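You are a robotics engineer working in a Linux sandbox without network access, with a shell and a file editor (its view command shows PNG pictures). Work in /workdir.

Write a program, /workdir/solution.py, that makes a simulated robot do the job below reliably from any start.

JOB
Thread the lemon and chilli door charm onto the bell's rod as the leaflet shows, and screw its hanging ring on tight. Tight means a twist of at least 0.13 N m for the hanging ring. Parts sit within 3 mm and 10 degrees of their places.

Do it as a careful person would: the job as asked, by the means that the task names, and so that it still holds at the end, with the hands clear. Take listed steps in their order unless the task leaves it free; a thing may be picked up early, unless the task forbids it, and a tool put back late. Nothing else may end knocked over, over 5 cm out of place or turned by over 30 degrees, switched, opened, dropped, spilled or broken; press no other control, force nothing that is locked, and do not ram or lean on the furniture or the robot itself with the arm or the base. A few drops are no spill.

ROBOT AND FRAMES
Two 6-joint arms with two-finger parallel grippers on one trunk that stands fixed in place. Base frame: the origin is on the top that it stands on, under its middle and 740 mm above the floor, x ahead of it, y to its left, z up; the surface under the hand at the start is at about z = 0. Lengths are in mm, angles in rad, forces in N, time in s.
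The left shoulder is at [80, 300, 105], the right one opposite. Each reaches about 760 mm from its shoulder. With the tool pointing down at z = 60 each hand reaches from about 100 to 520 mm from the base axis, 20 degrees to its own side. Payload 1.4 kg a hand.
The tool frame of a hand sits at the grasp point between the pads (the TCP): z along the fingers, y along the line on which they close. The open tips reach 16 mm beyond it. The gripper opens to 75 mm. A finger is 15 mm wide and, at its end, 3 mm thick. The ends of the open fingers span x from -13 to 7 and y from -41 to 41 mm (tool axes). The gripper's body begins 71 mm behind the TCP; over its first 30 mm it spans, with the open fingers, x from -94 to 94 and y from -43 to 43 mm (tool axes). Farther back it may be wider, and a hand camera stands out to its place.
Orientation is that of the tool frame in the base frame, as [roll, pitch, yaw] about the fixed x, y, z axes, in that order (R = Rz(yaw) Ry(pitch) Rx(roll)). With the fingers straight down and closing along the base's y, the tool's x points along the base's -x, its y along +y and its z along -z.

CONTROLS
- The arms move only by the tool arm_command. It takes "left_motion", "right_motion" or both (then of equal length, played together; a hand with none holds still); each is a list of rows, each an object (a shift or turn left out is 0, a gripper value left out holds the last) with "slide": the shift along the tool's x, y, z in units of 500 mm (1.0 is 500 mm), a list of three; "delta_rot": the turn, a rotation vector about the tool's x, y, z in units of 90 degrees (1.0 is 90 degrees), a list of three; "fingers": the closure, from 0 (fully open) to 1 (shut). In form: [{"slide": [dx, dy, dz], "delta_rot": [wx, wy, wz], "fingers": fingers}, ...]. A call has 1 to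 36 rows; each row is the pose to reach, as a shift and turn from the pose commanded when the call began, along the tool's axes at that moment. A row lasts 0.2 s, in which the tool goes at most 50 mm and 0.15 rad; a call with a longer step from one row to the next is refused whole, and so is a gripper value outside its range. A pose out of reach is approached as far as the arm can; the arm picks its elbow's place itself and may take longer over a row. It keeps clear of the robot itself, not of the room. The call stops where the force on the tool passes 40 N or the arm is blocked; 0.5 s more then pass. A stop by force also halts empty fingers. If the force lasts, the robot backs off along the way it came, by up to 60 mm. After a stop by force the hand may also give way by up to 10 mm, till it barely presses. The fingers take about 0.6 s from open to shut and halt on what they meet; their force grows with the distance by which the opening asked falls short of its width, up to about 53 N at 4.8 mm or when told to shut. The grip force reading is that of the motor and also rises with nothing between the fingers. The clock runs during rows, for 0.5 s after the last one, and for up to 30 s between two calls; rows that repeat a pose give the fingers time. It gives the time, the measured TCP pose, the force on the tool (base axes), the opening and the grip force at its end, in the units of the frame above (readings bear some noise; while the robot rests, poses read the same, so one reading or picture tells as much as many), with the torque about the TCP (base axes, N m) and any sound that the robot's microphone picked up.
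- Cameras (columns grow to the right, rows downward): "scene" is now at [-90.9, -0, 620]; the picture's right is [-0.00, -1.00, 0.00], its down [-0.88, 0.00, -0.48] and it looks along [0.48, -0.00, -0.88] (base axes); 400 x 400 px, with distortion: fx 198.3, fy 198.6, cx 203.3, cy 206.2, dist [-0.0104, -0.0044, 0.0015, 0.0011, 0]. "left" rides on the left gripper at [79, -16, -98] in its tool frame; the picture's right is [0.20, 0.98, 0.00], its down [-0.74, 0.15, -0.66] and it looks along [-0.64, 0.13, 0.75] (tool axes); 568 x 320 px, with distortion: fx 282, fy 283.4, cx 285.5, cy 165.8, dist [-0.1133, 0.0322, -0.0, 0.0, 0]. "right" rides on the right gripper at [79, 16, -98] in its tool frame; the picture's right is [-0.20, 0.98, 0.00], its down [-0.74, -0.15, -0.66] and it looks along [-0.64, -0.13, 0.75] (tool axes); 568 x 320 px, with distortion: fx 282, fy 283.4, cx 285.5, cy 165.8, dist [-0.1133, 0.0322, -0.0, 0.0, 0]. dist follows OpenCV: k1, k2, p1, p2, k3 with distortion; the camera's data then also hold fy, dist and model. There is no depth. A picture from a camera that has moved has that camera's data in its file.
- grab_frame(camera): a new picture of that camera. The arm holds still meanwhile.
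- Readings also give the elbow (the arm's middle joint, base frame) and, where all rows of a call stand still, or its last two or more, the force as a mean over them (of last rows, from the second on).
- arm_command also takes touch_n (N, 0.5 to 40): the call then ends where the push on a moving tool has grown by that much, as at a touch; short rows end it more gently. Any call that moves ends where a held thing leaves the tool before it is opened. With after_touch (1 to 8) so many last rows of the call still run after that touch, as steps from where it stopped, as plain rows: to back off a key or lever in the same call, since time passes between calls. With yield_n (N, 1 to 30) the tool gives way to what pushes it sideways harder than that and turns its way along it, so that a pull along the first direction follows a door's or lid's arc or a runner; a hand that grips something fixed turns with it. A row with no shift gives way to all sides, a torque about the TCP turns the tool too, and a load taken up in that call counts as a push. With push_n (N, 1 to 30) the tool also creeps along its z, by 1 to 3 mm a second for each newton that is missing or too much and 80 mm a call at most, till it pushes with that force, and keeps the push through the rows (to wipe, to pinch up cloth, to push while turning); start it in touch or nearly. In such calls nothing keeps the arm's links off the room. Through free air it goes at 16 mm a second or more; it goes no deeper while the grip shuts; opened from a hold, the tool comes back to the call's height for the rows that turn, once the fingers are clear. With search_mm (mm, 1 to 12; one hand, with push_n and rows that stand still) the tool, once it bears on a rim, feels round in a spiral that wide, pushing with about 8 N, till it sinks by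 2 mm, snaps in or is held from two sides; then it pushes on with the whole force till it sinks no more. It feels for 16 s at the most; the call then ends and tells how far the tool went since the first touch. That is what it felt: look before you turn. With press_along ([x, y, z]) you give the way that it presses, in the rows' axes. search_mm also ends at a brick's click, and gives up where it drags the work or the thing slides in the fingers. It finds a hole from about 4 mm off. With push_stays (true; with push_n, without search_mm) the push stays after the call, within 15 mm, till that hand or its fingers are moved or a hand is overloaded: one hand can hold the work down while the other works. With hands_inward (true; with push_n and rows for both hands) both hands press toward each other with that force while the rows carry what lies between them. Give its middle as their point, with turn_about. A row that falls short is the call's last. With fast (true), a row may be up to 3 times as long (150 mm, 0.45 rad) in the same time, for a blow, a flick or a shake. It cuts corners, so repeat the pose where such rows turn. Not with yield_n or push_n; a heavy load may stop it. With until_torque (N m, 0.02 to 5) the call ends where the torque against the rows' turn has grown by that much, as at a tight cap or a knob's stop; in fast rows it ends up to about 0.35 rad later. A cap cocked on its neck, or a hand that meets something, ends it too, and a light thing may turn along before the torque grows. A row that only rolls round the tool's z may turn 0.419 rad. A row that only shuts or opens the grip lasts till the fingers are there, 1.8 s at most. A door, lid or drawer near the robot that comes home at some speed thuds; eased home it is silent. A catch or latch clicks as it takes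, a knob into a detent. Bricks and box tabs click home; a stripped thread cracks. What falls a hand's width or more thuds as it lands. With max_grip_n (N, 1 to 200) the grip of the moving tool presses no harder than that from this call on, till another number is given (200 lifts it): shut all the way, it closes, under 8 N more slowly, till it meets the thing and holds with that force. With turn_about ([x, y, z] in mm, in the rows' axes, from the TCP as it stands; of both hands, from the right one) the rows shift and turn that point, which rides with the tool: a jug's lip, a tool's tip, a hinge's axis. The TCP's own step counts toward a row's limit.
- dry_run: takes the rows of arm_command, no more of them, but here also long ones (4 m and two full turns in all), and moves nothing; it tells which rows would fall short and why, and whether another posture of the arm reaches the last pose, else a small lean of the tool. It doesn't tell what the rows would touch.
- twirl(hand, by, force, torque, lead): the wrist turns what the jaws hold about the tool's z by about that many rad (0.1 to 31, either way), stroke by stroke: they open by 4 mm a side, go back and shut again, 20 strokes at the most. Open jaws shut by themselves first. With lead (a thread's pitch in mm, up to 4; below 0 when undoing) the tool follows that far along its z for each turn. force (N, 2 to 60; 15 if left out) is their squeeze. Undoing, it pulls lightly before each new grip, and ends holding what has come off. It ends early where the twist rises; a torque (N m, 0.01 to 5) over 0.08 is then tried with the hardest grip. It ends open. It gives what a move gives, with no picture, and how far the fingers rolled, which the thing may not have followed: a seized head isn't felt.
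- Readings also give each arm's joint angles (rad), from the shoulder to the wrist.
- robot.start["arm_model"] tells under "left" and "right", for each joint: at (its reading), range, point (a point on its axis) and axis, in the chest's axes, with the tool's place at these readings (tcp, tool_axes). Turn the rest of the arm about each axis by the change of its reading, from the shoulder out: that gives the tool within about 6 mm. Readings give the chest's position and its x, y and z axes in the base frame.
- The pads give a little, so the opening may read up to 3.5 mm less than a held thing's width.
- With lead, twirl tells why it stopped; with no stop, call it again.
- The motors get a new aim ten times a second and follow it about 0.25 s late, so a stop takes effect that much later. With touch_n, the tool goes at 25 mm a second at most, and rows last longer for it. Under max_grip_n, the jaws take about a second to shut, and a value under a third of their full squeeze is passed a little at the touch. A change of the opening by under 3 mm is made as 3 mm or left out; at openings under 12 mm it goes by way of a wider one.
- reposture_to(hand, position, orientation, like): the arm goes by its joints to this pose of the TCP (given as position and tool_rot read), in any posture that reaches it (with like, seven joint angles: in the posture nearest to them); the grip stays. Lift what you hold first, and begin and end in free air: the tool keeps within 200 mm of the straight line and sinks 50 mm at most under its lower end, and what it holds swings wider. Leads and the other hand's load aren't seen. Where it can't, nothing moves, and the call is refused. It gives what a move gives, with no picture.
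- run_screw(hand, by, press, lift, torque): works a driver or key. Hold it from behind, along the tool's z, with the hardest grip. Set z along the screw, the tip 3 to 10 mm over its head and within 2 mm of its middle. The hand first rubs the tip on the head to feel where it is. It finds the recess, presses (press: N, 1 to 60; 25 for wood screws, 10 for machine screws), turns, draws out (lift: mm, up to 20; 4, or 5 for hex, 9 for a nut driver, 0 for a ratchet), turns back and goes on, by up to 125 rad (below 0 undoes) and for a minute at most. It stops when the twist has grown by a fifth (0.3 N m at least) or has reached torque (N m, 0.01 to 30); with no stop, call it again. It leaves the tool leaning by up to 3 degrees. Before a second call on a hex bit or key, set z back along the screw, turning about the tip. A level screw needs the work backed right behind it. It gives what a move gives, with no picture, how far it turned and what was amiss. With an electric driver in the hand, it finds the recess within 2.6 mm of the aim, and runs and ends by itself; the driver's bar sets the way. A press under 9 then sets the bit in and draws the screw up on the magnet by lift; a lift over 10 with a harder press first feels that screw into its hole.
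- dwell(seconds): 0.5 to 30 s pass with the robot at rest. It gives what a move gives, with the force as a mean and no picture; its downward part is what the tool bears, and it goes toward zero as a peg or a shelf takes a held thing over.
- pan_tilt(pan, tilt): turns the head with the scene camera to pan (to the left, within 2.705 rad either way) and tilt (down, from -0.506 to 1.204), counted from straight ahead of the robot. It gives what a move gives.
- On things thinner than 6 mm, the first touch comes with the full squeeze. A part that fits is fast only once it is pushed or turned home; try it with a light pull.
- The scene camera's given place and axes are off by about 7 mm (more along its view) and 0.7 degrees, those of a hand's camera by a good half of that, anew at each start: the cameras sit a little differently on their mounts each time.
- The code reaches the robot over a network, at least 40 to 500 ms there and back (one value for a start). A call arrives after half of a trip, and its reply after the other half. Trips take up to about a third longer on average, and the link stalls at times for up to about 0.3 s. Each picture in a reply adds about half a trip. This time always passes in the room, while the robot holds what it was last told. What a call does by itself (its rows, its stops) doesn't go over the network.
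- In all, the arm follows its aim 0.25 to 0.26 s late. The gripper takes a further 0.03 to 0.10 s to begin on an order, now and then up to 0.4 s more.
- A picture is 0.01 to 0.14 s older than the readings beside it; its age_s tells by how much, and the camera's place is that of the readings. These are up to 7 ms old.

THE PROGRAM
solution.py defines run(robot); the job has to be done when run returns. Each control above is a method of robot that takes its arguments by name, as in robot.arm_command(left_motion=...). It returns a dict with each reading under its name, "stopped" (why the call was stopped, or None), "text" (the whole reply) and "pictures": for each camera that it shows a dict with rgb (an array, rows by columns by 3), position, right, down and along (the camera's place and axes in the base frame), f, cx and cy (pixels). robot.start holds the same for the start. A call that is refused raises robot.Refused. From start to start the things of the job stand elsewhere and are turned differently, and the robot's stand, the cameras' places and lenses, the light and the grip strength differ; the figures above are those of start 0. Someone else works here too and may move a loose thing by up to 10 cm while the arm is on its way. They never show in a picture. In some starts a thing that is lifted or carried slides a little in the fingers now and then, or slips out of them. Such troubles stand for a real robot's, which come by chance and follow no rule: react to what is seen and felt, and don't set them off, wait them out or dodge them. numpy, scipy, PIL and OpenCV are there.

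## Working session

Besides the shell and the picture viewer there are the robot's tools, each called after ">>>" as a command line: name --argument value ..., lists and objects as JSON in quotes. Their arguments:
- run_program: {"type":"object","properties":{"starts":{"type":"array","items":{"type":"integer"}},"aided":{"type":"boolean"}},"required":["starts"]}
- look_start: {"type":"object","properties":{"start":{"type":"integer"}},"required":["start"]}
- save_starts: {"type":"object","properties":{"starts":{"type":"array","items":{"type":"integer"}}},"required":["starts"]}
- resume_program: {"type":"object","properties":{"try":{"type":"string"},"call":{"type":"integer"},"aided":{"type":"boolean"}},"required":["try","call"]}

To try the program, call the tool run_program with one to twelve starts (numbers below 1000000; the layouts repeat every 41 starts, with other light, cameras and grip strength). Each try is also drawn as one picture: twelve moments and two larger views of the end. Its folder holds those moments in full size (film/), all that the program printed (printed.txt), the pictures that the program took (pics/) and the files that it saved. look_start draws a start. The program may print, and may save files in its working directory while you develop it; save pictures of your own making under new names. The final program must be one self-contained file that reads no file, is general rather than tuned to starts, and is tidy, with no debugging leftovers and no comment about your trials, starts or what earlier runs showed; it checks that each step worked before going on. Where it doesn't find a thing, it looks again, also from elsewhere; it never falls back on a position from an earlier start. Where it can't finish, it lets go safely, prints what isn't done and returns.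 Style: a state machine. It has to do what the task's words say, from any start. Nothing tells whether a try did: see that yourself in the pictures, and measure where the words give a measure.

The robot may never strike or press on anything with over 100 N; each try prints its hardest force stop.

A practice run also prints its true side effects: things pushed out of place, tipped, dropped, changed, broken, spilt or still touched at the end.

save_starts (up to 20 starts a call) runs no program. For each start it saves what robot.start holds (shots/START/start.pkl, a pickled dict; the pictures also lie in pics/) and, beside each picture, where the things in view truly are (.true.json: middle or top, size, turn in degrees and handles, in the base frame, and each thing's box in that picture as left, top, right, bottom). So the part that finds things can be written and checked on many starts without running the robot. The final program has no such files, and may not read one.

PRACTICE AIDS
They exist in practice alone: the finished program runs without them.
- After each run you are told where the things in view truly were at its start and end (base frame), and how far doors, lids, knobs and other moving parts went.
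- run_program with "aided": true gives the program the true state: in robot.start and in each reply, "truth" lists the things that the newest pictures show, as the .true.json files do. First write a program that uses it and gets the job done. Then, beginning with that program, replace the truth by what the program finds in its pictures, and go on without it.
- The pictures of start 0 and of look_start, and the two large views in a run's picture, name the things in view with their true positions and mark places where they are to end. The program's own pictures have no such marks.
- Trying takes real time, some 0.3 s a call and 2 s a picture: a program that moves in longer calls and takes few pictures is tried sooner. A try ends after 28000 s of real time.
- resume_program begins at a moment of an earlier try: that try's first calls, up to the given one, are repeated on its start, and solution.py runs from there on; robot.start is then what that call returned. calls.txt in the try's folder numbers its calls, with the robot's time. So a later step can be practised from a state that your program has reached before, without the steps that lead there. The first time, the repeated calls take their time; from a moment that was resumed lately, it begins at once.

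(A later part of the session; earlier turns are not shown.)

>>> run_program --starts '[615,616,617,618,619,620,621,622,623,624,625,626]'

```text
start 615: the program ran to its end; ended at 1669 s after 734 calls; force stops 0; side effects: none; picture: runs/069_start615/film.png
truly, at the start (base frame, mm): coal bead middle [378.0, 241.0, 10.0], turned 75.0 degrees; resin lemon middle [250.0, 259.0, 35.0], turned 50.0 degrees; resin chilli middle [192.0, -208.0, 11.0], turned -84.0 degrees; resin chilli middle [321.0, -209.0, 11.0], turned -95.0 degrees; resin chilli middle [133.0, -206.0, 7.0], turned -76.0 degrees; resin chilli middle [278.0, -209.0, 11.0], turned -86.0 degrees; resin chilli middle [360.0, -211.0, 11.0], turned 94.0 degrees; hanging ring middle [338.0, 200.0, 8.0], turned 179.0 degrees; chilli tray middle [276.0, -210.0, 6.0], turned -90.0 degrees; lemon board middle [246.0, 190.0, 12.0], turned -90.0 degrees; charm leaflet middle [529.0, 34.0, 133.0], turned -86.0 degrees; bell rod middle [236.0, -10.0, 114.0], turned -90.0 degrees; threading block middle [236.0, -10.0, 14.0], turned -90.0 degrees
truly, at the end (base frame, mm): coal bead middle [237.0, -11.0, 68.0], turned 66.0 degrees; resin lemon middle [237.0, -10.0, 101.0], turned 50.0 degrees; resin chilli middle [240.0, -14.0, 161.0], turned -76.0 degrees; resin chilli middle [236.0, -7.0, 147.0], turned 78.0 degrees; resin chilli middle [239.0, -15.0, 133.0], turned -90.0 degrees; resin chilli middle [235.0, -7.0, 175.0], turned 96.0 degrees; resin chilli middle [238.0, -15.0, 189.0], turned -99.0 degrees; hanging ring middle [237.0, -11.0, 217.0], turned -94.0 degrees; chilli tray middle [276.0, -210.0, 6.0], turned -90.0 degrees; lemon board middle [246.0, 190.0, 12.0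], turned -90.0 degrees
CALIBRATE: the right hand's camera does not find the block
PICK: the fingers did not close on the green chilli
The charm is threaded and its ring is tight.

start 616: the program ran to its end; ended at 1483 s after 687 calls; force stops 0; side effects: none; picture: runs/069_start616/film.png
truly, at the start (base frame, mm): coal bead middle [340.0, 339.0, 18.0], turned -5.0 degrees; resin lemon middle [277.0, 304.0, 35.0], turned 74.0 degrees; resin chilli middle [242.0, -108.0, 11.0], turned -84.0 degrees; resin chilli middle [371.0, -109.0, 11.0], turned -95.0 degrees; resin chilli middle [173.0, -214.0, 7.0], turned -61.0 degrees; resin chilli middle [328.0, -109.0, 11.0], turned -86.0 degrees; resin chilli middle [410.0, -111.0, 11.0], turned 94.0 degrees; hanging ring middle [252.0, 211.0, 16.0], turned 88.0 degrees; lemon board middle [273.0, 294.0, 12.0], turned -92.0 degrees; chilli tray middle [326.0, -110.0, 6.0], turned -90.0 degrees; charm leaflet middle [604.0, 154.0, 133.0], turned -88.0 degrees; bell rod middle [286.0, 90.0, 114.0], turned -90.0 degrees; threading block middle [286.0, 90.0, 14.0], turned -90.0 degrees
truly, at the end (base frame, mm): coal bead middle [287.0, 90.0, 68.0], turned -134.0 degrees; resin lemon middle [288.0, 90.0, 101.0], turned -23.0 degrees; resin chilli middle [290.0, 86.0, 133.0], turned -88.0 degrees; resin chilli middle [285.0, 94.0, 147.0], turned 82.0 degrees; resin chilli middle [290.0, 87.0, 161.0], turned -74.0 degrees; resin chilli middle [285.0, 93.0, 175.0], turned 97.0 degrees; resin chilli middle [288.0, 86.0, 189.0], turned -100.0 degrees; hanging ring middle [287.0, 90.0, 217.0], turned -106.0 degrees; lemon board middle [272.0, 294.0, 12.0], turned -92.0 degrees; chilli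 tray middle [328.0, -110.0, 6.0], turned -90.0 degrees; bell rod middle [287.0, 90.0, 114.0], turned -90.0 degrees; threading block middle [286.0, 90.0, 14.0], turned -90.0 degrees
The charm is threaded and its ring is tight.

start 617: the program ran to its end; ended at 1555 s after 716 calls; force stops 0; side effects: none; picture: runs/069_start617/film.png
truly, at the start (base frame, mm): coal bead middle [312.0, 365.0, 18.0], turned -23.0 degrees; resin lemon middle [179.0, 467.0, 24.0], turned 15.0 degrees; resin chilli middle [121.0, -115.0, 7.0], turned -128.0 degrees; resin chilli middle [321.0, -109.0, 11.0], turned -95.0 degrees; resin chilli middle [231.0, -111.0, 11.0], turned 86.0 degrees; resin chilli middle [278.0, -109.0, 11.0], turned -86.0 degrees; resin chilli middle [360.0, -111.0, 11.0], turned 94.0 degrees; hanging ring middle [189.0, 207.0, 15.0], turned 62.0 degrees; lemon board middle [246.0, 290.0, 12.0], turned -90.0 degrees; charm leaflet middle [527.0, 126.0, 133.0], turned -92.0 degrees; chilli tray middle [276.0, -110.0, 6.0], turned -90.0 degrees; bell rod middle [236.0, 90.0, 114.0], turned -90.0 degrees; threading block middle [236.0, 90.0, 14.0], turned -90.0 degrees
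truly, at the end (base frame, mm): resin lemon middle [237.0, 90.0, 101.0], turned -14.0 degrees; resin chilli middle [240.0, 87.0, 161.0], turned -77.0 degrees; resin chilli middle [236.0, 94.0, 147.0], turned 78.0 degrees; resin chilli middle [239.0, 86.0, 133.0], turned -90.0 degrees; resin chilli middle [235.0, 93.0, 175.0], turned 94.0 degrees; resin chilli middle [238.0, 86.0, 189.0], turned -101.0 degrees; hanging ring middle [237.0, 90.0, 217.0], turned -95.0 degrees; lemon board middle [246.0, 292.0, 12.0], turned -90.0 degrees; bell rod middle [237.0, 90.0, 114.0], turned -92.0 degrees; threading block middle [236.0, 90.0, 14.0], turned -90.0 degrees; chilli tray middle [277.0, -110.0, 6.0], turned -90.0 degrees
PICK: the fingers did not close on the hanging ring
The charm is threaded and its ring is tight.

start 618: the program ran to its end; ended at 1769 s after 734 calls; force stops 0; side effects: none; picture: runs/069_start618/film.png
truly, at the start (base frame, mm): coal bead middle [32.0, 125.0, 18.0], turned 58.0 degrees; resin lemon middle [158.0, 153.0, 35.0], turned 145.0 degrees; resin chilli middle [306.0, -270.0, 7.0], turned -52.0 degrees; resin chilli middle [445.0, -133.0, 11.0], turned -50.0 degrees; resin chilli middle [384.0, -198.0, 11.0], turned 131.0 degrees; resin chilli middle [415.0, -163.0, 11.0], turned -41.0 degrees; resin chilli middle [475.0, -107.0, 11.0], turned 139.0 degrees; hanging ring middle [122.0, 43.0, 16.0], turned -15.0 degrees; chilli tray middle [414.0, -165.0, 6.0], turned -45.0 degrees; charm leaflet middle [508.0, 118.0, 133.0], turned -40.0 degrees; bell rod middle [245.0, -52.0, 114.0], turned -45.0 degrees; threading block middle [245.0, -52.0, 14.0], turned -45.0 degrees; lemon board middle [110.0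, 96.0, 12.0], turned -45.0 degrees
truly, at the end (base frame, mm): resin lemon middle [243.0, -52.0, 101.0], turned -177.0 degrees; resin chilli middle [248.0, -53.0, 161.0], turned -33.0 degrees; resin chilli middle [239.0, -51.0, 175.0], turned 137.0 degrees; resin chilli middle [248.0, -53.0, 133.0], turned -42.0 degrees; resin chilli middle [240.0, -50.0, 147.0], turned 121.0 degrees; resin chilli middle [247.0, -54.0, 189.0], turned -55.0 degrees; hanging ring middle [244.0, -52.0, 217.0], turned -51.0 degrees; chilli tray middle [415.0, -165.0, 6.0], turned -45.0 degrees
PICK: the coal bead is not where it lay
PICK: the green chilli is not where it lay
PICK: the left arm was stopped: stopped in row 7 (left hand): the held thing left the tool; the commanded pose is now the measured one
The charm is threaded and its ring is tight.

start 619: the program ran to its end; ended at 1462 s after 674 calls; force stops 0; side effects: none; picture: runs/069_start619/film.png
truly, at the start (base frame, mm): coal bead middle [374.0, 258.0, 18.0], turned -134.0 degrees; resin lemon middle [244.0, 307.0, 35.0], turned 73.0 degrees; resin chilli middle [242.0, -158.0, 11.0], turned -84.0 degrees; resin chilli middle [371.0, -159.0, 11.0], turned -95.0 degrees; resin chilli middle [281.0, -161.0, 11.0], turned 86.0 degrees; resin chilli middle [328.0, -159.0, 11.0], turned -86.0 degrees; resin chilli middle [410.0, -161.0, 11.0], turned 94.0 degrees; hanging ring middle [241.0, 229.0, 9.0], turned -169.0 degrees; lemon board middle [322.0, 263.0, 12.0], turned -73.0 degrees; chilli tray middle [326.0, -160.0, 6.0], turned -90.0 degrees; charm leaflet middle [564.0, 99.0, 133.0], turned -90.0 degrees; bell rod middle [286.0, 40.0, 114.0], turned -90.0 degrees; threading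 block middle [286.0, 40.0, 14.0], turned -90.0 degrees
truly, at the end (base frame, mm): resin lemon middle [287.0, 41.0, 101.0], turned 85.0 degrees; resin chilli middle [290.0, 38.0, 161.0], turned -75.0 degrees; resin chilli middle [285.0, 44.0, 175.0], turned 96.0 degrees; resin chilli middle [288.0, 36.0, 189.0], turned -99.0 degrees; resin chilli middle [286.0, 44.0, 147.0], turned 81.0 degrees; resin chilli middle [289.0, 37.0, 133.0], turned -88.0 degrees; hanging ring middle [287.0, 40.0, 217.0], turned 91.0 degrees; lemon board middle [326.0, 263.0, 12.0], turned -73.0 degrees; chilli tray middle [326.0, -160.0, 6.0], turned -90.0 degrees
PICK: the fingers did not close on the hanging ring
The charm is threaded and its ring is tight.

start 620: the program ran to its end; ended at 1412 s after 660 calls; force stops 0; side effects: none; picture: runs/069_start620/film.png
truly, at the start (base frame, mm): coal bead middle [246.0, 227.0, 18.0], turned 173.0 degrees; resin lemon middle [230.0, 484.0, 22.0], turned 169.0 degrees; resin chilli middle [192.0, -108.0, 11.0], turned -84.0 degrees; resin chilli middle [321.0, -109.0, 11.0], turned -95.0 degrees; resin chilli middle [123.0, -204.0, 7.0], turned -104.0 degrees; resin chilli middle [278.0, -109.0, 11.0], turned -86.0 degrees; resin chilli middle [360.0, -111.0, 11.0], turned 94.0 degrees; hanging ring middle [177.0, 245.0, 13.0], turned 62.0 degrees; lemon board middle [257.0, 289.0, 12.0], turned -95.0 degrees; chilli tray middle [276.0, -110.0, 6.0], turned -90.0 degrees; bell rod middle [236.0, 90.0, 114.0], turned -90.0 degrees; threading block middle [236.0, 90.0, 14.0], turned -90.0 degrees; charm leaflet middle [548.0, 39.0, 133.0], turned -89.0 degrees
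truly, at the end (base frame, mm): resin lemon middle [237.0, 91.0, 101.0], turned -1.0 degrees; resin chilli middle [240.0, 88.0, 161.0], turned -75.0 degrees; resin chilli middle [236.0, 95.0, 147.0], turned 80.0 degrees; resin chilli middle [239.0, 87.0, 189.0], turned -100.0 degrees; resin chilli middle [235.0, 94.0, 175.0], turned 96.0 degrees; resin chilli middle [239.0, 87.0, 133.0], turned -90.0 degrees; hanging ring middle [237.0, 91.0, 217.0], turned -90.0 degrees; lemon board middle [257.0, 288.0, 12.0], turned -95.0 degrees; chilli tray middle [276.0, -110.0, 6.0], turned -90.0 degrees; bell rod middle [237.0, 91.0, 114.0], turned -92.0 degrees; threading block middle [236.0, 90.0, 14.0], turned -90.0 degrees
The charm is threaded and its ring is tight.

start 621: the program ran to its end; ended at 1512 s after 737 calls; force stops 0; side effects: none; picture: runs/069_start621/film.png
truly, at the start (base frame, mm): coal bead middle [250.0, 366.0, 18.0], turned 94.0 degrees; resin lemon middle [420.0, 298.0, 22.0], turned -55.0 degrees; resin chilli middle [284.0, -213.0, 7.0], turned -10.0 degrees; resin chilli middle [370.0, -109.0, 11.0], turned -95.0 degrees; resin chilli middle [281.0, -111.0, 11.0], turned 86.0 degrees; resin chilli middle [328.0, -109.0, 11.0], turned -86.0 degrees; resin chilli middle [410.0, -111.0, 11.0], turned 94.0 degrees; hanging ring middle [346.0, 198.0, 10.0], turned 110.0 degrees; lemon board middle [296.0, 290.0, 12.0], turned -90.0 degrees; chilli tray middle [326.0, -110.0, 6.0], turned -90.0 degrees; charm leaflet middle [567.0, 119.0, 133.0], turned -88.0 degrees; bell rod middle [286.0, 90.0, 114.0], turned -90.0 degrees; threading block middle [286.0, 90.0, 14.0], turned -90.0 degrees
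truly, at the end (base frame, mm): coal bead middle [287.0, 91.0, 68.0], turned 93.0 degrees; resin lemon middle [286.0, 90.0, 101.0], turned -91.0 degrees; resin chilli middle [289.0, 87.0, 133.0], turned -91.0 degrees; resin chilli middle [284.0, 94.0, 175.0], turned 94.0 degrees; resin chilli middle [289.0, 87.0, 161.0], turned -77.0 degrees; resin chilli middle [285.0, 95.0, 147.0], turned 78.0 degrees; resin chilli middle [288.0, 87.0, 189.0], turned -100.0 degrees; hanging ring middle [287.0, 90.0, 217.0], turned -90.0 degrees; lemon board middle [296.0, 290.0, 12.0], turned -90.0 degrees; bell rod middle [287.0, 90.0, 114.0], turned -92.0 degrees; chilli tray middle [326.0, -110.0, 6.0], turned -90.0 degrees; threading block middle [286.0, 90.0, 14.0], turned -90.0 degrees
THREAD: the lemon did not go over the rod's tip
The charm is threaded and its ring is tight.

start 622: the program ran to its end; ended at 2143 s after 846 calls; force stops 0; side effects: none; picture: runs/069_start622/film.png
truly, at the start (base frame, mm): coal bead middle [264.0, 326.0, 18.0], turned 103.0 degrees; resin lemon middle [292.0, 421.0, 35.0], turned 61.0 degrees; resin chilli middle [242.0, -58.0, 11.0], turned -84.0 degrees; resin chilli middle [371.0, -59.0, 11.0], turned -95.0 degrees; resin chilli middle [281.0, -61.0, 11.0], turned 86.0 degrees; resin chilli middle [328.0, -59.0, 11.0], turned -86.0 degrees; resin chilli middle [410.0, -61.0, 11.0], turned 94.0 degrees; hanging ring middle [213.0, 300.0, 13.0], turned -50.0 degrees; lemon board middle [296.0, 340.0, 12.0], turned -90.0 degrees; bell rod middle [286.0, 140.0, 114.0], turned -90.0 degrees; threading block middle [286.0, 140.0, 14.0], turned -90.0 degrees; chilli tray middle [326.0, -60.0, 6.0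], turned -90.0 degrees; charm leaflet middle [566.0, 79.0, 133.0], turned -90.0 degrees
truly, at the end (base frame, mm): resin lemon middle [286.0, 140.0, 101.0], turned -80.0 degrees; resin chilli middle [289.0, 137.0, 161.0], turned -74.0 degrees; resin chilli middle [284.0, 143.0, 175.0], turned 97.0 degrees; resin chilli middle [288.0, 137.0, 189.0], turned -95.0 degrees; resin chilli middle [284.0, 145.0, 147.0], turned 81.0 degrees; resin chilli middle [289.0, 136.0, 133.0], turned -88.0 degrees; hanging ring middle [63.0, 457.0, 6.0], turned 0.0 degrees; lemon board middle [296.0, 340.0, 12.0], turned -90.0 degrees; bell rod middle [286.0, 140.0, 114.0], turned -90.0 degrees; threading block middle [286.0, 140.0, 14.0], turned -90.0 degrees
FIND: the hanging ring could not be measured
Not done: step 8, the hanging ring, is not on the rod
Not done: the ring is not tight

start 623: the program ran to its end; ended at 1383 s after 667 calls; force stops 0; side effects: none; picture: runs/069_start623/film.png
truly, at the start (base frame, mm): resin chilli middle [194.0, -180.0, 11.0], turned -71.0 degrees; resin chilli middle [319.0, -151.0, 11.0], turned -82.0 degrees; resin chilli middle [233.0, -174.0, 11.0], turned 99.0 degrees; resin chilli middle [278.0, -161.0, 11.0], turned -73.0 degrees; resin chilli middle [358.0, -145.0, 11.0], turned 107.0 degrees; hanging ring middle [265.0, 246.0, 16.0], turned -35.0 degrees; lemon board middle [265.0, 242.0, 12.0], turned -98.0 degrees; chilli tray middle [276.0, -163.0, 6.0], turned -77.0 degrees; charm leaflet middle [542.0, 46.0, 133.0], turned -90.0 degrees; bell rod middle [236.0, 40.0, 114.0], turned -90.0 degrees; threading block middle [236.0, 40.0, 14.0], turned -90.0 degrees
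truly, at the end (base frame, mm): coal bead middle [237.0, 41.0, 68.0], turned 101.0 degrees; resin lemon middle [237.0, 41.0, 101.0], turned 141.0 degrees; resin chilli middle [239.0, 37.0, 133.0], turned -86.0 degrees; resin chilli middle [235.0, 44.0, 175.0], turned 99.0 degrees; resin chilli middle [238.0, 37.0, 189.0], turned -99.0 degrees; resin chilli middle [236.0, 45.0, 147.0], turned 83.0 degrees; resin chilli middle [240.0, 38.0, 161.0], turned -73.0 degrees; hanging ring middle [237.0, 41.0, 217.0], turned -86.0 degrees; lemon board middle [265.0, 242.0, 12.0], turned -98.0 degrees; chilli tray middle [276.0, -163.0, 6.0], turned -77.0 degrees
FIND: the lemon could not be measured
The charm is threaded and its ring is tight.

start 624: the program ran to its end; ended at 1393 s after 687 calls; force stops 0; side effects: none; picture: runs/069_start624/film.png
truly, at the start (base frame, mm): coal bead middle [309.0, 218.0, 18.0], turned 63.0 degrees; resin lemon middle [349.0, 298.0, 35.0], turned -137.0 degrees; resin chilli middle [242.0, -158.0, 11.0], turned -84.0 degrees; resin chilli middle [371.0, -159.0, 11.0], turned -95.0 degrees; resin chilli middle [177.0, -135.0, 7.0], turned 72.0 degrees; resin chilli middle [328.0, -159.0, 11.0], turned -86.0 degrees; resin chilli middle [410.0, -161.0, 11.0], turned 94.0 degrees; hanging ring middle [205.0, 186.0, 8.0], turned 6.0 degrees; lemon board middle [292.0, 231.0, 12.0], turned -88.0 degrees; chilli tray middle [326.0, -160.0, 6.0], turned -90.0 degrees; bell rod middle [286.0, 40.0, 114.0], turned -90.0 degrees; threading block middle [286.0, 40.0, 14.0], turned -90.0 degrees; charm leaflet middle [605.0, -66.0, 133.0], turned -89.0 degrees
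truly, at the end (base frame, mm): coal bead middle [286.0, 40.0, 68.0], turned 147.0 degrees; resin lemon middle [286.0, 39.0, 101.0], turned -124.0 degrees; resin chilli middle [288.0, 36.0, 133.0], turned -88.0 degrees; resin chilli middle [283.0, 43.0, 175.0], turned 98.0 degrees; resin chilli middle [287.0, 36.0, 189.0], turned -101.0 degrees; resin chilli middle [284.0, 43.0, 147.0], turned 81.0 degrees; resin chilli middle [289.0, 36.0, 161.0], turned -73.0 degrees; hanging ring middle [286.0, 39.0, 217.0], turned -90.0 degrees; lemon board middle [292.0, 231.0, 12.0], turned -88.0 degrees; chilli tray middle [326.0, -160.0, 6.0], turned -90.0 degrees
The charm is threaded and its ring is tight.

start 625: the program ran to its end; ended at 1502 s after 637 calls; force stops 0; side effects: none; picture: runs/069_start625/film.png
truly, at the start (base frame, mm): coal bead middle [229.0, 249.0, 18.0], turned 174.0 degrees; resin lemon middle [228.0, 185.0, 35.0], turned -57.0 degrees; resin chilli middle [192.0, -208.0, 11.0], turned -84.0 degrees; resin chilli middle [321.0, -209.0, 11.0], turned -95.0 degrees; resin chilli middle [231.0, -211.0, 11.0], turned 86.0 degrees; resin chilli middle [278.0, -209.0, 11.0], turned -86.0 degrees; resin chilli middle [360.0, -211.0, 11.0], turned 94.0 degrees; hanging ring middle [190.0, 96.0, 11.0], turned 129.0 degrees; chilli tray middle [276.0, -210.0, 6.0], turned -90.0 degrees; lemon board middle [246.0, 190.0, 12.0], turned -90.0 degrees; charm leaflet middle [547.0, 90.0, 133.0], turned -93.0 degrees; bell rod middle [236.0, -10.0, 114.0], turned -90.0 degrees; threading block middle [236.0, -10.0, 14.0], turned -90.0 degrees
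truly, at the end (base frame, mm): coal bead middle [238.0, -10.0, 68.0], turned -169.0 degrees; resin lemon middle [237.0, -10.0, 101.0], turned -123.0 degrees; resin chilli middle [239.0, -13.0, 161.0], turned -76.0 degrees; resin chilli middle [235.0, -6.0, 175.0], turned 94.0 degrees; resin chilli middle [238.0, -14.0, 189.0], turned -99.0 degrees; resin chilli middle [236.0, -6.0, 147.0], turned 79.0 degrees; resin chilli middle [239.0, -13.0, 133.0], turned -90.0 degrees; hanging ring middle [237.0, -10.0, 217.0], turned -105.0 degrees; chilli tray middle [280.0, -210.0, 6.0], turned -90.0 degrees; lemon board middle [246.0, 190.0, 12.0], turned -90.0 degrees
FIND: the hanging ring could not be measured
The charm is threaded and its ring is tight.

start 626: the program ran to its end; ended at 1595 s after 702 calls; force stops 0; side effects: none; picture: runs/069_start626/film.png
truly, at the start (base frame, mm): coal bead middle [306.0, 294.0, 18.0], turned -174.0 degrees; resin lemon middle [296.0, 373.0, 35.0], turned 40.0 degrees; resin chilli middle [192.0, -108.0, 11.0], turned -84.0 degrees; resin chilli middle [321.0, -109.0, 11.0], turned -95.0 degrees; resin chilli middle [131.0, -166.0, 7.0], turned -74.0 degrees; resin chilli middle [278.0, -109.0, 11.0], turned -86.0 degrees; resin chilli middle [360.0, -111.0, 11.0], turned 94.0 degrees; hanging ring middle [177.0, 198.0, 8.0], turned -90.0 degrees; lemon board middle [249.0, 294.0, 12.0], turned -89.0 degrees; chilli tray middle [276.0, -110.0, 6.0], turned -90.0 degrees; bell rod middle [236.0, 90.0, 114.0], turned -90.0 degrees; threading block middle [236.0, 90.0, 14.0], turned -90.0 degrees; charm leaflet middle [542.0, -4.0, 133.0], turned -86.0 degrees
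truly, at the end (base frame, mm): coal bead middle [236.0, 89.0, 68.0], turned 135.0 degrees; resin lemon middle [237.0, 90.0, 101.0], turned 12.0 degrees; resin chilli middle [240.0, 87.0, 161.0], turned -73.0 degrees; resin chilli middle [236.0, 94.0, 147.0], turned 82.0 degrees; resin chilli middle [239.0, 86.0, 133.0], turned -87.0 degrees; resin chilli middle [235.0, 93.0, 175.0], turned 98.0 degrees; resin chilli middle [238.0, 86.0, 189.0], turned -98.0 degrees; hanging ring middle [237.0, 90.0, 217.0], turned -91.0 degrees; lemon board middle [249.0, 294.0, 12.0], turned -89.0 degrees; chilli tray middle [276.0, -110.0, 6.0], turned -90.0 degrees; bell rod middle [237.0, 90.0, 114.0], turned -88.0 degrees; threading block middle [236.0, 90.0, 14.0], turned -90.0 degrees
LINE_UP: the red chilli and the rod don't show as expected
The charm is threaded and its ring is tight.
```

View /workdir/runs/069_start622/film.png

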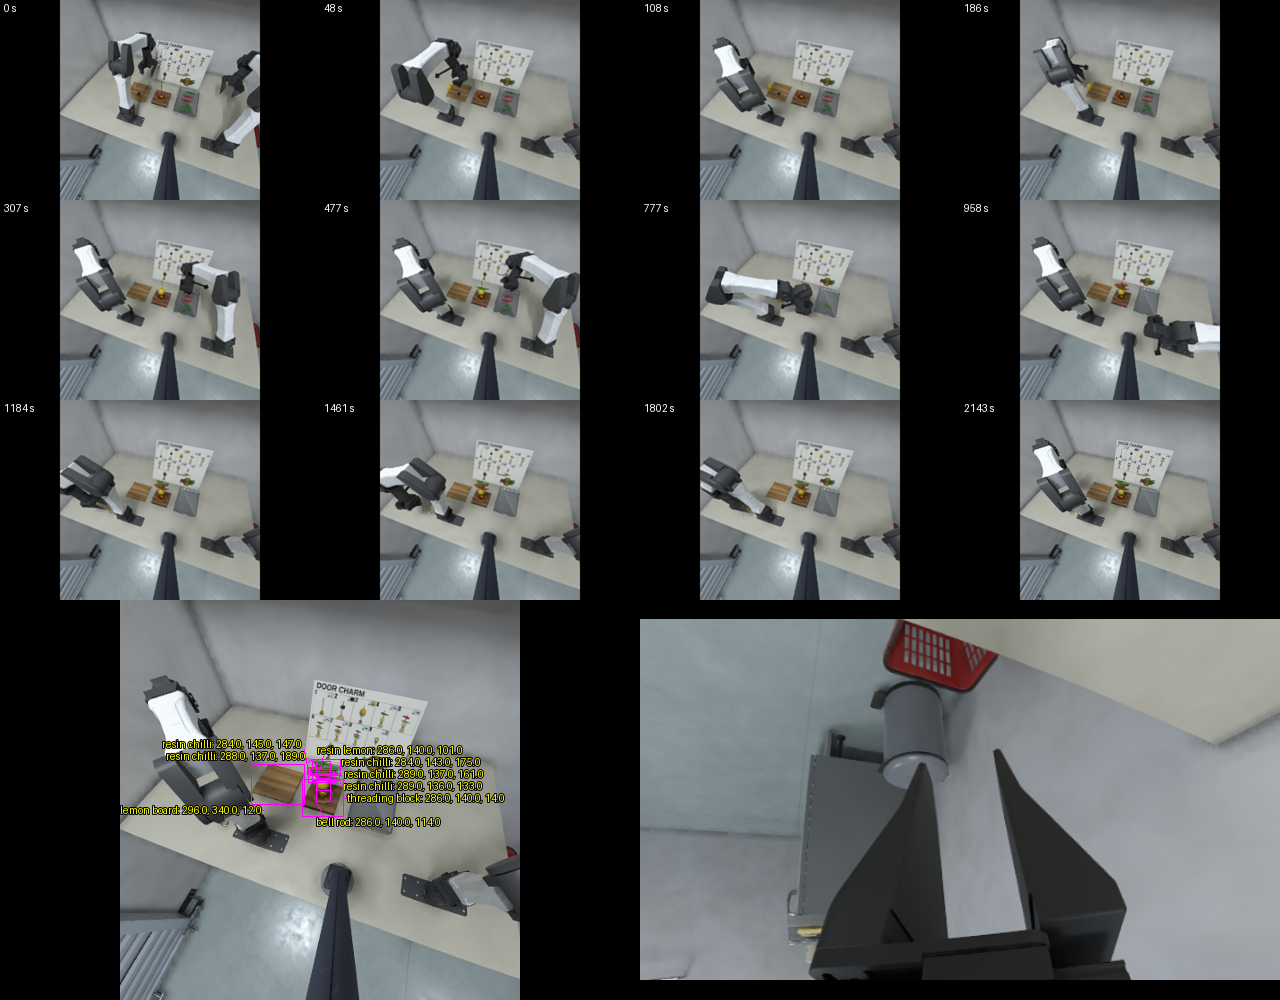

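```bash
cd /workdir && cat runs/069_start622/printed.txt && ls runs/069_start622 && ls runs/069_start622/pics | grep scene | head -80 && ls runs/069_start622/pics | wc -l && tail -5 runs/069_start622/calls.txt | cut -c1-200
```

```text
FIND: the hanging ring could not be measured
Not done: step 8, the hanging ring, is not on the rod
Not done: the ring is not tight
calls.txt
film
film.png
pics
printed.txt
solution.py
000_scene.json
000_scene.png
001_scene.json
001_scene.png
005_scene.json
005_scene.png
514
842 2131.6 s grab_frame
843 2136.3 s arm_command
844 2137.3 s arm_command
845 2139.9 s arm_command
846 2142.8 s arm_command
```

```bash
cd /workdir && cat src/75_parts.py
```

```text
# ------------------------------------------------------------------------------ the small parts

def robot_cover(view, room):
    """A mask of the robot.  It has no colour, so what is coloured stands in front of it."""
    feet, balls = [], [balls_along([-15, 0, 0], [-15, 0, 400], 58, 12)]
    for arm in room.arms:
        limbs = arm_balls(arm, arm.q[None])[0]
        own = norm(place(arm.tool() @ arm.lens) - place(view.pose)) < 1
        shoulder = mapped(arm.links(arm.q)[0], arm.point[1])
        balls += [limbs[:8] if own else limbs + [0, 0, 0, 6], [[*shoulder, 54]]]
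        feet += [mapped(arm.foot, slab(FOOT_HALF + 2, FOOT_TOP)),
                 mapped(arm.foot, lathe((COLUMN_RADIUS + 4, 0), (COLUMN_RADIUS + 10, COLUMN_TOP)))]
    coloured = np.any([colour(view.image) > 0.5 for colour in (yellow, brass, red, green)], axis=0)
    in_front = grown(grown(coloured.astype(np.uint8), -1), 6)
    return (view.cover(feet, 1) | view.cover_balls(np.vstack(balls))) & ~in_front


def clutter(view, room):
    """A mask of what looks like a part and is none: leaflet, bell, threaded parts and robot."""
    width, height = LEAFLET_SIZE + 8
    card = mapped(room.leaflet @ LEAFLET_CARD, box([-width / 2, 0, 0], [width / 2, 1, height]))
    bell = [mapped(room.block, lathe((31, 20), (31, 30), (20, 58), (8, BELL_TOP + 3))),
            mapped(room.rod, lathe((5, BELL_TOP), (5, ROD_TOP + 3)))]
    mask = view.cover([card] + bell, 1) | robot_cover(view, room)
    for part in room.threaded:
        mask |= view.cover_balls(part.balls() + [0, 0, 0, 3])
    return mask


def well_seen(view, room, points):
    """Whether points on the table lie near enough and are seen steeply enough."""
    sight = place(view.pose) - points
    return room.on_table(points) & (norm(sight) < 400) & (unit(sight)[..., 2] > 0.5)


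def patch_depth(view, kind, free):
    """How many pixels each pixel lies inside (or outside) the patches of a kind's colour."""
    mask = grown(grown(((kind.shapes[0].colour(view.image) > 0.4) & free).astype(np.uint8), 1), -1)
    contours, tree = cv2.findContours(mask, cv2.RETR_CCOMP, cv2.CHAIN_APPROX_SIMPLE)
    for contour, links in zip(contours, tree[0] if contours else []):
        if links[3] >= 0 and (kind is not RING or cv2.contourArea(contour) < 25):
            cv2.fillPoly(mask, [contour], 1)
    inside, outside = (cv2.distanceTransform(m, cv2.DIST_L2, 5) for m in (mask, 1 - mask))
    return np.where(mask, inside - 0.5, 0.5 - np.minimum(outside, 99))


def core_match(view, depth, kind, poses):
    """How well the patches fit round a kind's core in each pose: 1 at best."""
    middles = mapped(poses, kind.core[:, :3])
    inside = view.pick(depth, view.pixels(middles)) / view.scale(middles)
    return 1 - np.mean(np.minimum(np.abs(inside - kind.core[:, 3]) / (kind.core[:, 3] + 2), 2), -1)


def dark_spot(view, kind, middle):
    """The direction from a round part's middle to the darkest spot on it."""
    ways = unit(np.random.default_rng(0).normal(size=(3000, 3)))
    ways = ways[ways @ unit(place(view.pose) - middle) > 0.55]
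    level, scale = np.log(view.image[..., 1] + 0.05), view.scale(middle)
    level = cv2.GaussianBlur(level, (0, 0), 1.5 * scale)
    dip = cv2.morphologyEx(level, cv2.MORPH_BLACKHAT, np.ones((2 * int(4.5 * scale) + 1,) * 2))
    return ways[np.argmax(view.pick(dip, view.pixels(middle + 0.92 * kind.half * ways)))]


def guesses_at(view, depth, kind, point, floor, rng):
    """A few likely poses of a part whose fattest place is seen near a point."""
    rests = rot(Z, np.arange(24) * 15 * DEG)[:, None] @ axes(kind.rests)
    heights = floor + place(kind.rests)[:, 2]
    sight = point - place(view.pose)
    poses = pose(rests, point + sight * ((heights - point[2]) / sight[2])[:, None])
    if kind.round:
        spotted = pose(swing(Z, dark_spot(view, kind, point)), point)
        return [poses[0, 0], spotted, *poses[:12:3, 2], *poses[::6, 1]]
    guesses = []
    for options in poses.transpose(1, 0, 2, 3):
        for size in (1, 1, 0.5, 0.3):
            best = options[np.argsort(-core_match(view, depth, kind, options))[:8]]
            steps = rng.normal(0, size, (50, 8, 6)) * [5, 5, 0, 3 * DEG, 3 * DEG, 8 * DEG]
            options = np.concatenate([best, nudged(best, steps).reshape(-1, 4, 4)])
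        guesses.append(options[np.argmax(core_match(view, depth, kind, options))])
    return [T for T in guesses if core_match(view, depth, kind, T) > 0.45]


def best_fit(kind, guesses, views, shift=(4, 4, 2.5)):
    """The part that fits best from any of the guesses; its score is its outline's support."""
    turn = np.array([9, 4, 15] if kind in CHILLIES else [15, 15, 15]) * DEG
    bodies = [Body(kind.shapes + kind.mouths, T, (*shift, *turn), rot(Z, heading(T[:3, 0])))
              for T in guesses]
    for body in bodies:
        fit([body], views, (6, 5, 3, 2, 2))
    body = max(bodies, key=lambda body: body.support + body.closeness
               + 0.12 * (kind in CHILLIES and body.pose[2, 2] > 0.95))
    return Part(kind, body.pose, body.support)


def spot_parts(view, room, rng):
    """All loose parts that a picture shows nearly whole."""
    free, parts = view.hidden == 0, []
    for kind in KINDS:
        depth, fat = patch_depth(view, kind, free), kind.core[0, 3]
        rows, columns = np.nonzero((depth > 1.5) & (depth >= cv2.dilate(depth, np.ones((9, 9)))))
        for k in np.argsort(-depth[rows, columns]):
            pixel = np.array([columns[k], rows[k]])
            floor = room.floor(view.on_level(pixel, fat + 5)[0])
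            point = view.on_level(pixel, floor + fat)[0]
            thickness = depth[rows[k], columns[k]] / view.scale(point)
            if not (view.pick(free, pixel) and 0.6 < thickness / fat < 1.45
                    and well_seen(view, room, point)):
                continue
            guesses = guesses_at(view, depth, kind, point, floor, rng)
            if not guesses:
                continue
            part = best_fit(kind, guesses, [view])
            if part.score > 0.55 and view.shows(view.pixels(part.balls()[:, :3])).mean() > 0.8:
                parts.append(part)
                free &= view.silhouette(kind.shapes, part.pose, 2) == 0
    return parts


def colour_shows(view, part):
    """Whether a picture has a part's colour where the part is taken to lie."""
    reach = part.kind.core[0, 3] / 2 if part.kind.round else 1.5
    points = mapped(part.pose, part.kind.core[:, :3])[:, None] + hoop(0 * Z, Z, reach, 6)
    return part.kind.shapes[0].colour(view.pick(view.image, view.pixels(points))).mean() > 0.3


def find_on_rod(views, room, kind, heights, yaws):
    """The part that fits best on the rod at about one of the heights and yaws."""
    height, yaw = grid(heights, yaws)
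    poses = room.on_rod(height, yaw)
    overlap, bodies = np.zeros(len(poses)), []
    for view in views:
        like = np.where(view.hidden, 0, np.sign(kind.shapes[0].colour(view.image) - 0.4))
        overlap += [like[view.cover_balls(balls) > 0].sum()
                    for balls in moved_balls(poses, kind.balls * [1, 1, 1, 0.75])]
    while len(bodies) < 4 and overlap.max() > -np.inf:
        k = np.argmax(overlap)
        alike = (np.abs(height - height[k]) < 5) & (np.abs(wrap(yaw - yaw[k])) < 14 * DEG)
        overlap[alike] = -np.inf
        bodies.append(Body(kind.shapes, poses[k], (1.5, 1.5, 3, DEG, DEG, 10 * DEG)))
        fit(bodies[-1:], views, (round(6 * views[0].scale(place(poses[k]))), 6, 4, 3, 2))
    body = max(bodies, key=lambda body: body.support + body.closeness)
    return Part(kind, body.pose, body.support)


def levelled(part):
    """A part's pose, set straight as far as it lies nearly as it would on a flat top."""
    T = part.pose
    if part.kind in CHILLIES and not part.roll():
        T = T @ pose(rot(X, -np.arctan2(T[2, 1], T[2, 2])))
    ups = (part.kind.rests[:1] @ look_alikes(part.kind, 1))[:, 2, :3]
    up = ups[np.argmax(ups @ T[2, :3])]
    if angle_between(up, T[2, :3]) > (9 if part.kind.round else 4) * DEG:
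        return T
    return T @ pose(swing(up, T[2, :3]))


def novelty(sight, earlier):
    """A merit for lines of sight that differ from the earlier ones."""
    return 2 * angle_between(sight[:, None], np.reshape(earlier, (-1, 3))).min(axis=1, initial=0.8)


class Scout:
    """Keeps track of the loose parts with the hands' cameras."""

    def __init__(self, rig):
        self.rig, self.room = rig, rig.room

    def view_of(self, target, distances, tilts, merit, first=None):
        """A picture of a point; merit rates the lines of sight.  None if no hand can take one.

        Unless an arm to try first is given, that is the one on the point's side.
        """
        first = first or self.room.arms[int(target[1] < 20)]
        for arm in (first, self.room.other(first)):
            self.rig.park(self.room.other(arm))
            q = self.rig.viewpoints(arm, target, distances, tilts, (12, 20), 15, 1000)
            sight = unit(target - place(arm.tool(q) @ arm.lens))
            q = self.rig.first_free(arm, q, merit(sight) - 0.15 * norm(q - arm.q))
            if q is not None:
                self.rig.travel(arm, q)
                return self.rig.look(arm)
        return None

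    def peer(self, target, distances, tilts, merit=lambda sight: -2 * sight[:, 2]):
        """Look at a point on the table; returns the picture and the loose parts in it."""
        view = self.view_of(target, distances, tilts, merit)
        return view, self.take_stock(view) if view else []

    def rod_views(self, arm, height, distances, along):
        """Up to three pictures of a spot on the rod, from different sides across a direction."""
        target, sights = mapped(self.room.rod, height * Z), []

        def merit(sight):
            return novelty(sight, sights) - 4 * np.abs(sight[:, 2] + 0.5) - np.abs(sight @ along)

        for _ in range(3):
            view = self.view_of(target, distances, (10, 50), merit, arm)
            if view is not None:
                sights.append(unit(target - place(view.pose)))
                yield view

    def inspect_rod(self, step, arm):
        """Measure a step's part on the rod; None if it shows from no side."""
        heights = np.arange(step.seat, ROD_TOP + 4, 4)
        yaws = [0.0] if step.kind.round else np.arange(45) * 8 * DEG
        along = 0 * X if step.yaw is None else self.room.on_rod(0, step.yaw)[:3, 0]
        for view in self.rod_views(arm, step.seat, (175, 230), along):
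            part = find_on_rod([view], self.room, step.kind, heights, yaws)
            if part.score > 0.45:
                return part
        return None

    def inspect_chillies(self, arm):
        """Measure how the threaded chillies are turned; the upper ones hide the lower ones."""
        room = self.room
        stack = [(step, part) for step, part in zip(STEPS, room.threaded) if part.kind in CHILLIES]
        middle = np.mean([step.seat for step, _ in stack]) - 8
        views = list(self.rod_views(arm, middle, (205, 250), 0 * X))
        if not views:
            raise Setback("there is no place from which to see the chillies")
        for step, part in reversed(stack):
            seen = find_on_rod(views, room, part.kind, [step.seat], np.arange(45) * 8 * DEG)
            if seen.score < 0.35:
                raise Setback(f"a {part.kind.name} does not show on the rod")
            part.pose = room.on_rod(step.seat, room.yaw_of(seen.pose))
            for view in views:
                view.hide(part.kind.shapes, seen.pose)
        return stack

    def take_stock(self, view):
        """Bring the list of loose parts up to date with a picture; returns the parts seen."""
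        room = self.room
        view.hidden = view.hidden | clutter(view, room)
        found = spot_parts(view, room, self.rig.rng)

        def in_view(points):
            return well_seen(view, room, points) & view.shows(view.pixels(points), 1)

        def outdated(part):
            if any(new.kind is part.kind and norm(place(new.pose) - place(part.pose)) < 16
                   for new in found):
                return True
            return in_view(part.balls()[:, :3]).all() and not colour_shows(view, part)

        room.loose = [part for part in room.loose if not outdated(part)] + found
        room.seen |= in_view(TABLE_SPOTS[:, None] + hoop(8 * Z, Z, 35, 6)).all(axis=1)
        return found

    def search(self, kind, near):
        """Look over the table, outward from a point, till a part of that kind is known."""
        room = self.room
        left = room.gap(np.c_[TABLE_SPOTS + 40 * Z, 0 * TABLE_SPOTS[:, 0]][:, None]) > 5
        left &= room.on_table(TABLE_SPOTS, 35)
        while not any(part.kind is kind for part in room.loose):
            left &= ~room.seen
            if not left.any():
                room.seen[:] = False
                raise Setback(f"no {kind.name} is in sight", weight=7)
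            spot = TABLE_SPOTS[left][np.argmin(norm(TABLE_SPOTS[left] - near))]
            left &= norm(TABLE_SPOTS - spot) > 45
            self.peer(spot, (270, 340), (-10, 25))
        return [part for part in room.loose if part.kind is kind]

    def inspect(self, part):
        """Measure a part in close pictures from different sides; returns it as measured.

        A round part's axis is sure only from a picture that looks into its hole.
        """
        kind, views, guesses, sights, measured = part.kind, [], [], [], False

        def merit(sight):
            value = novelty(sight, sights) - sight[:, 2]
            if kind.round:
                value += 2 * ramp(np.abs(sight @ part.pose[:3, 2]), 0.4, 0.7)
            return value

        for _ in range(4):
            middle = part.balls()[:, :3].mean(axis=0)
            view, found = self.peer(middle, (190, 240), (-10, 32), merit)
            if view is None:
                break
            measured = False
            sights.append(unit(middle - place(view.pose)))
            same = [new for new in found
                    if new.kind is kind and norm(place(new.pose) - place(part.pose)) < 25]
            if not same and part not in self.room.loose:
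                break
            part = same[0] if same else part
            views.append(view)
            guesses.append(part.pose)
            if len(views) >= 2:
                rolled = part.pose @ pose(rot(X, -part.roll()) @ axes(kind.rests))
                joint = best_fit(kind, guesses + list(rolled) * (kind in CHILLIES), views[-3:])
                measured = joint.score > 0.7
            if measured:
                part.pose, part.score = levelled(joint), joint.score
                part.sunk = np.clip(self.room.depth_of(part), -2, 3.5)
                part.pose = shifted(part.pose, part.sunk * Z)
                if not kind.round or np.abs(sights[-3:] @ part.pose[:3, 2]).max() > 0.6:
                    break
        if not measured:
            self.room.forget(part)
            raise Setback(f"the {kind.name} could not be measured")
        return part
```

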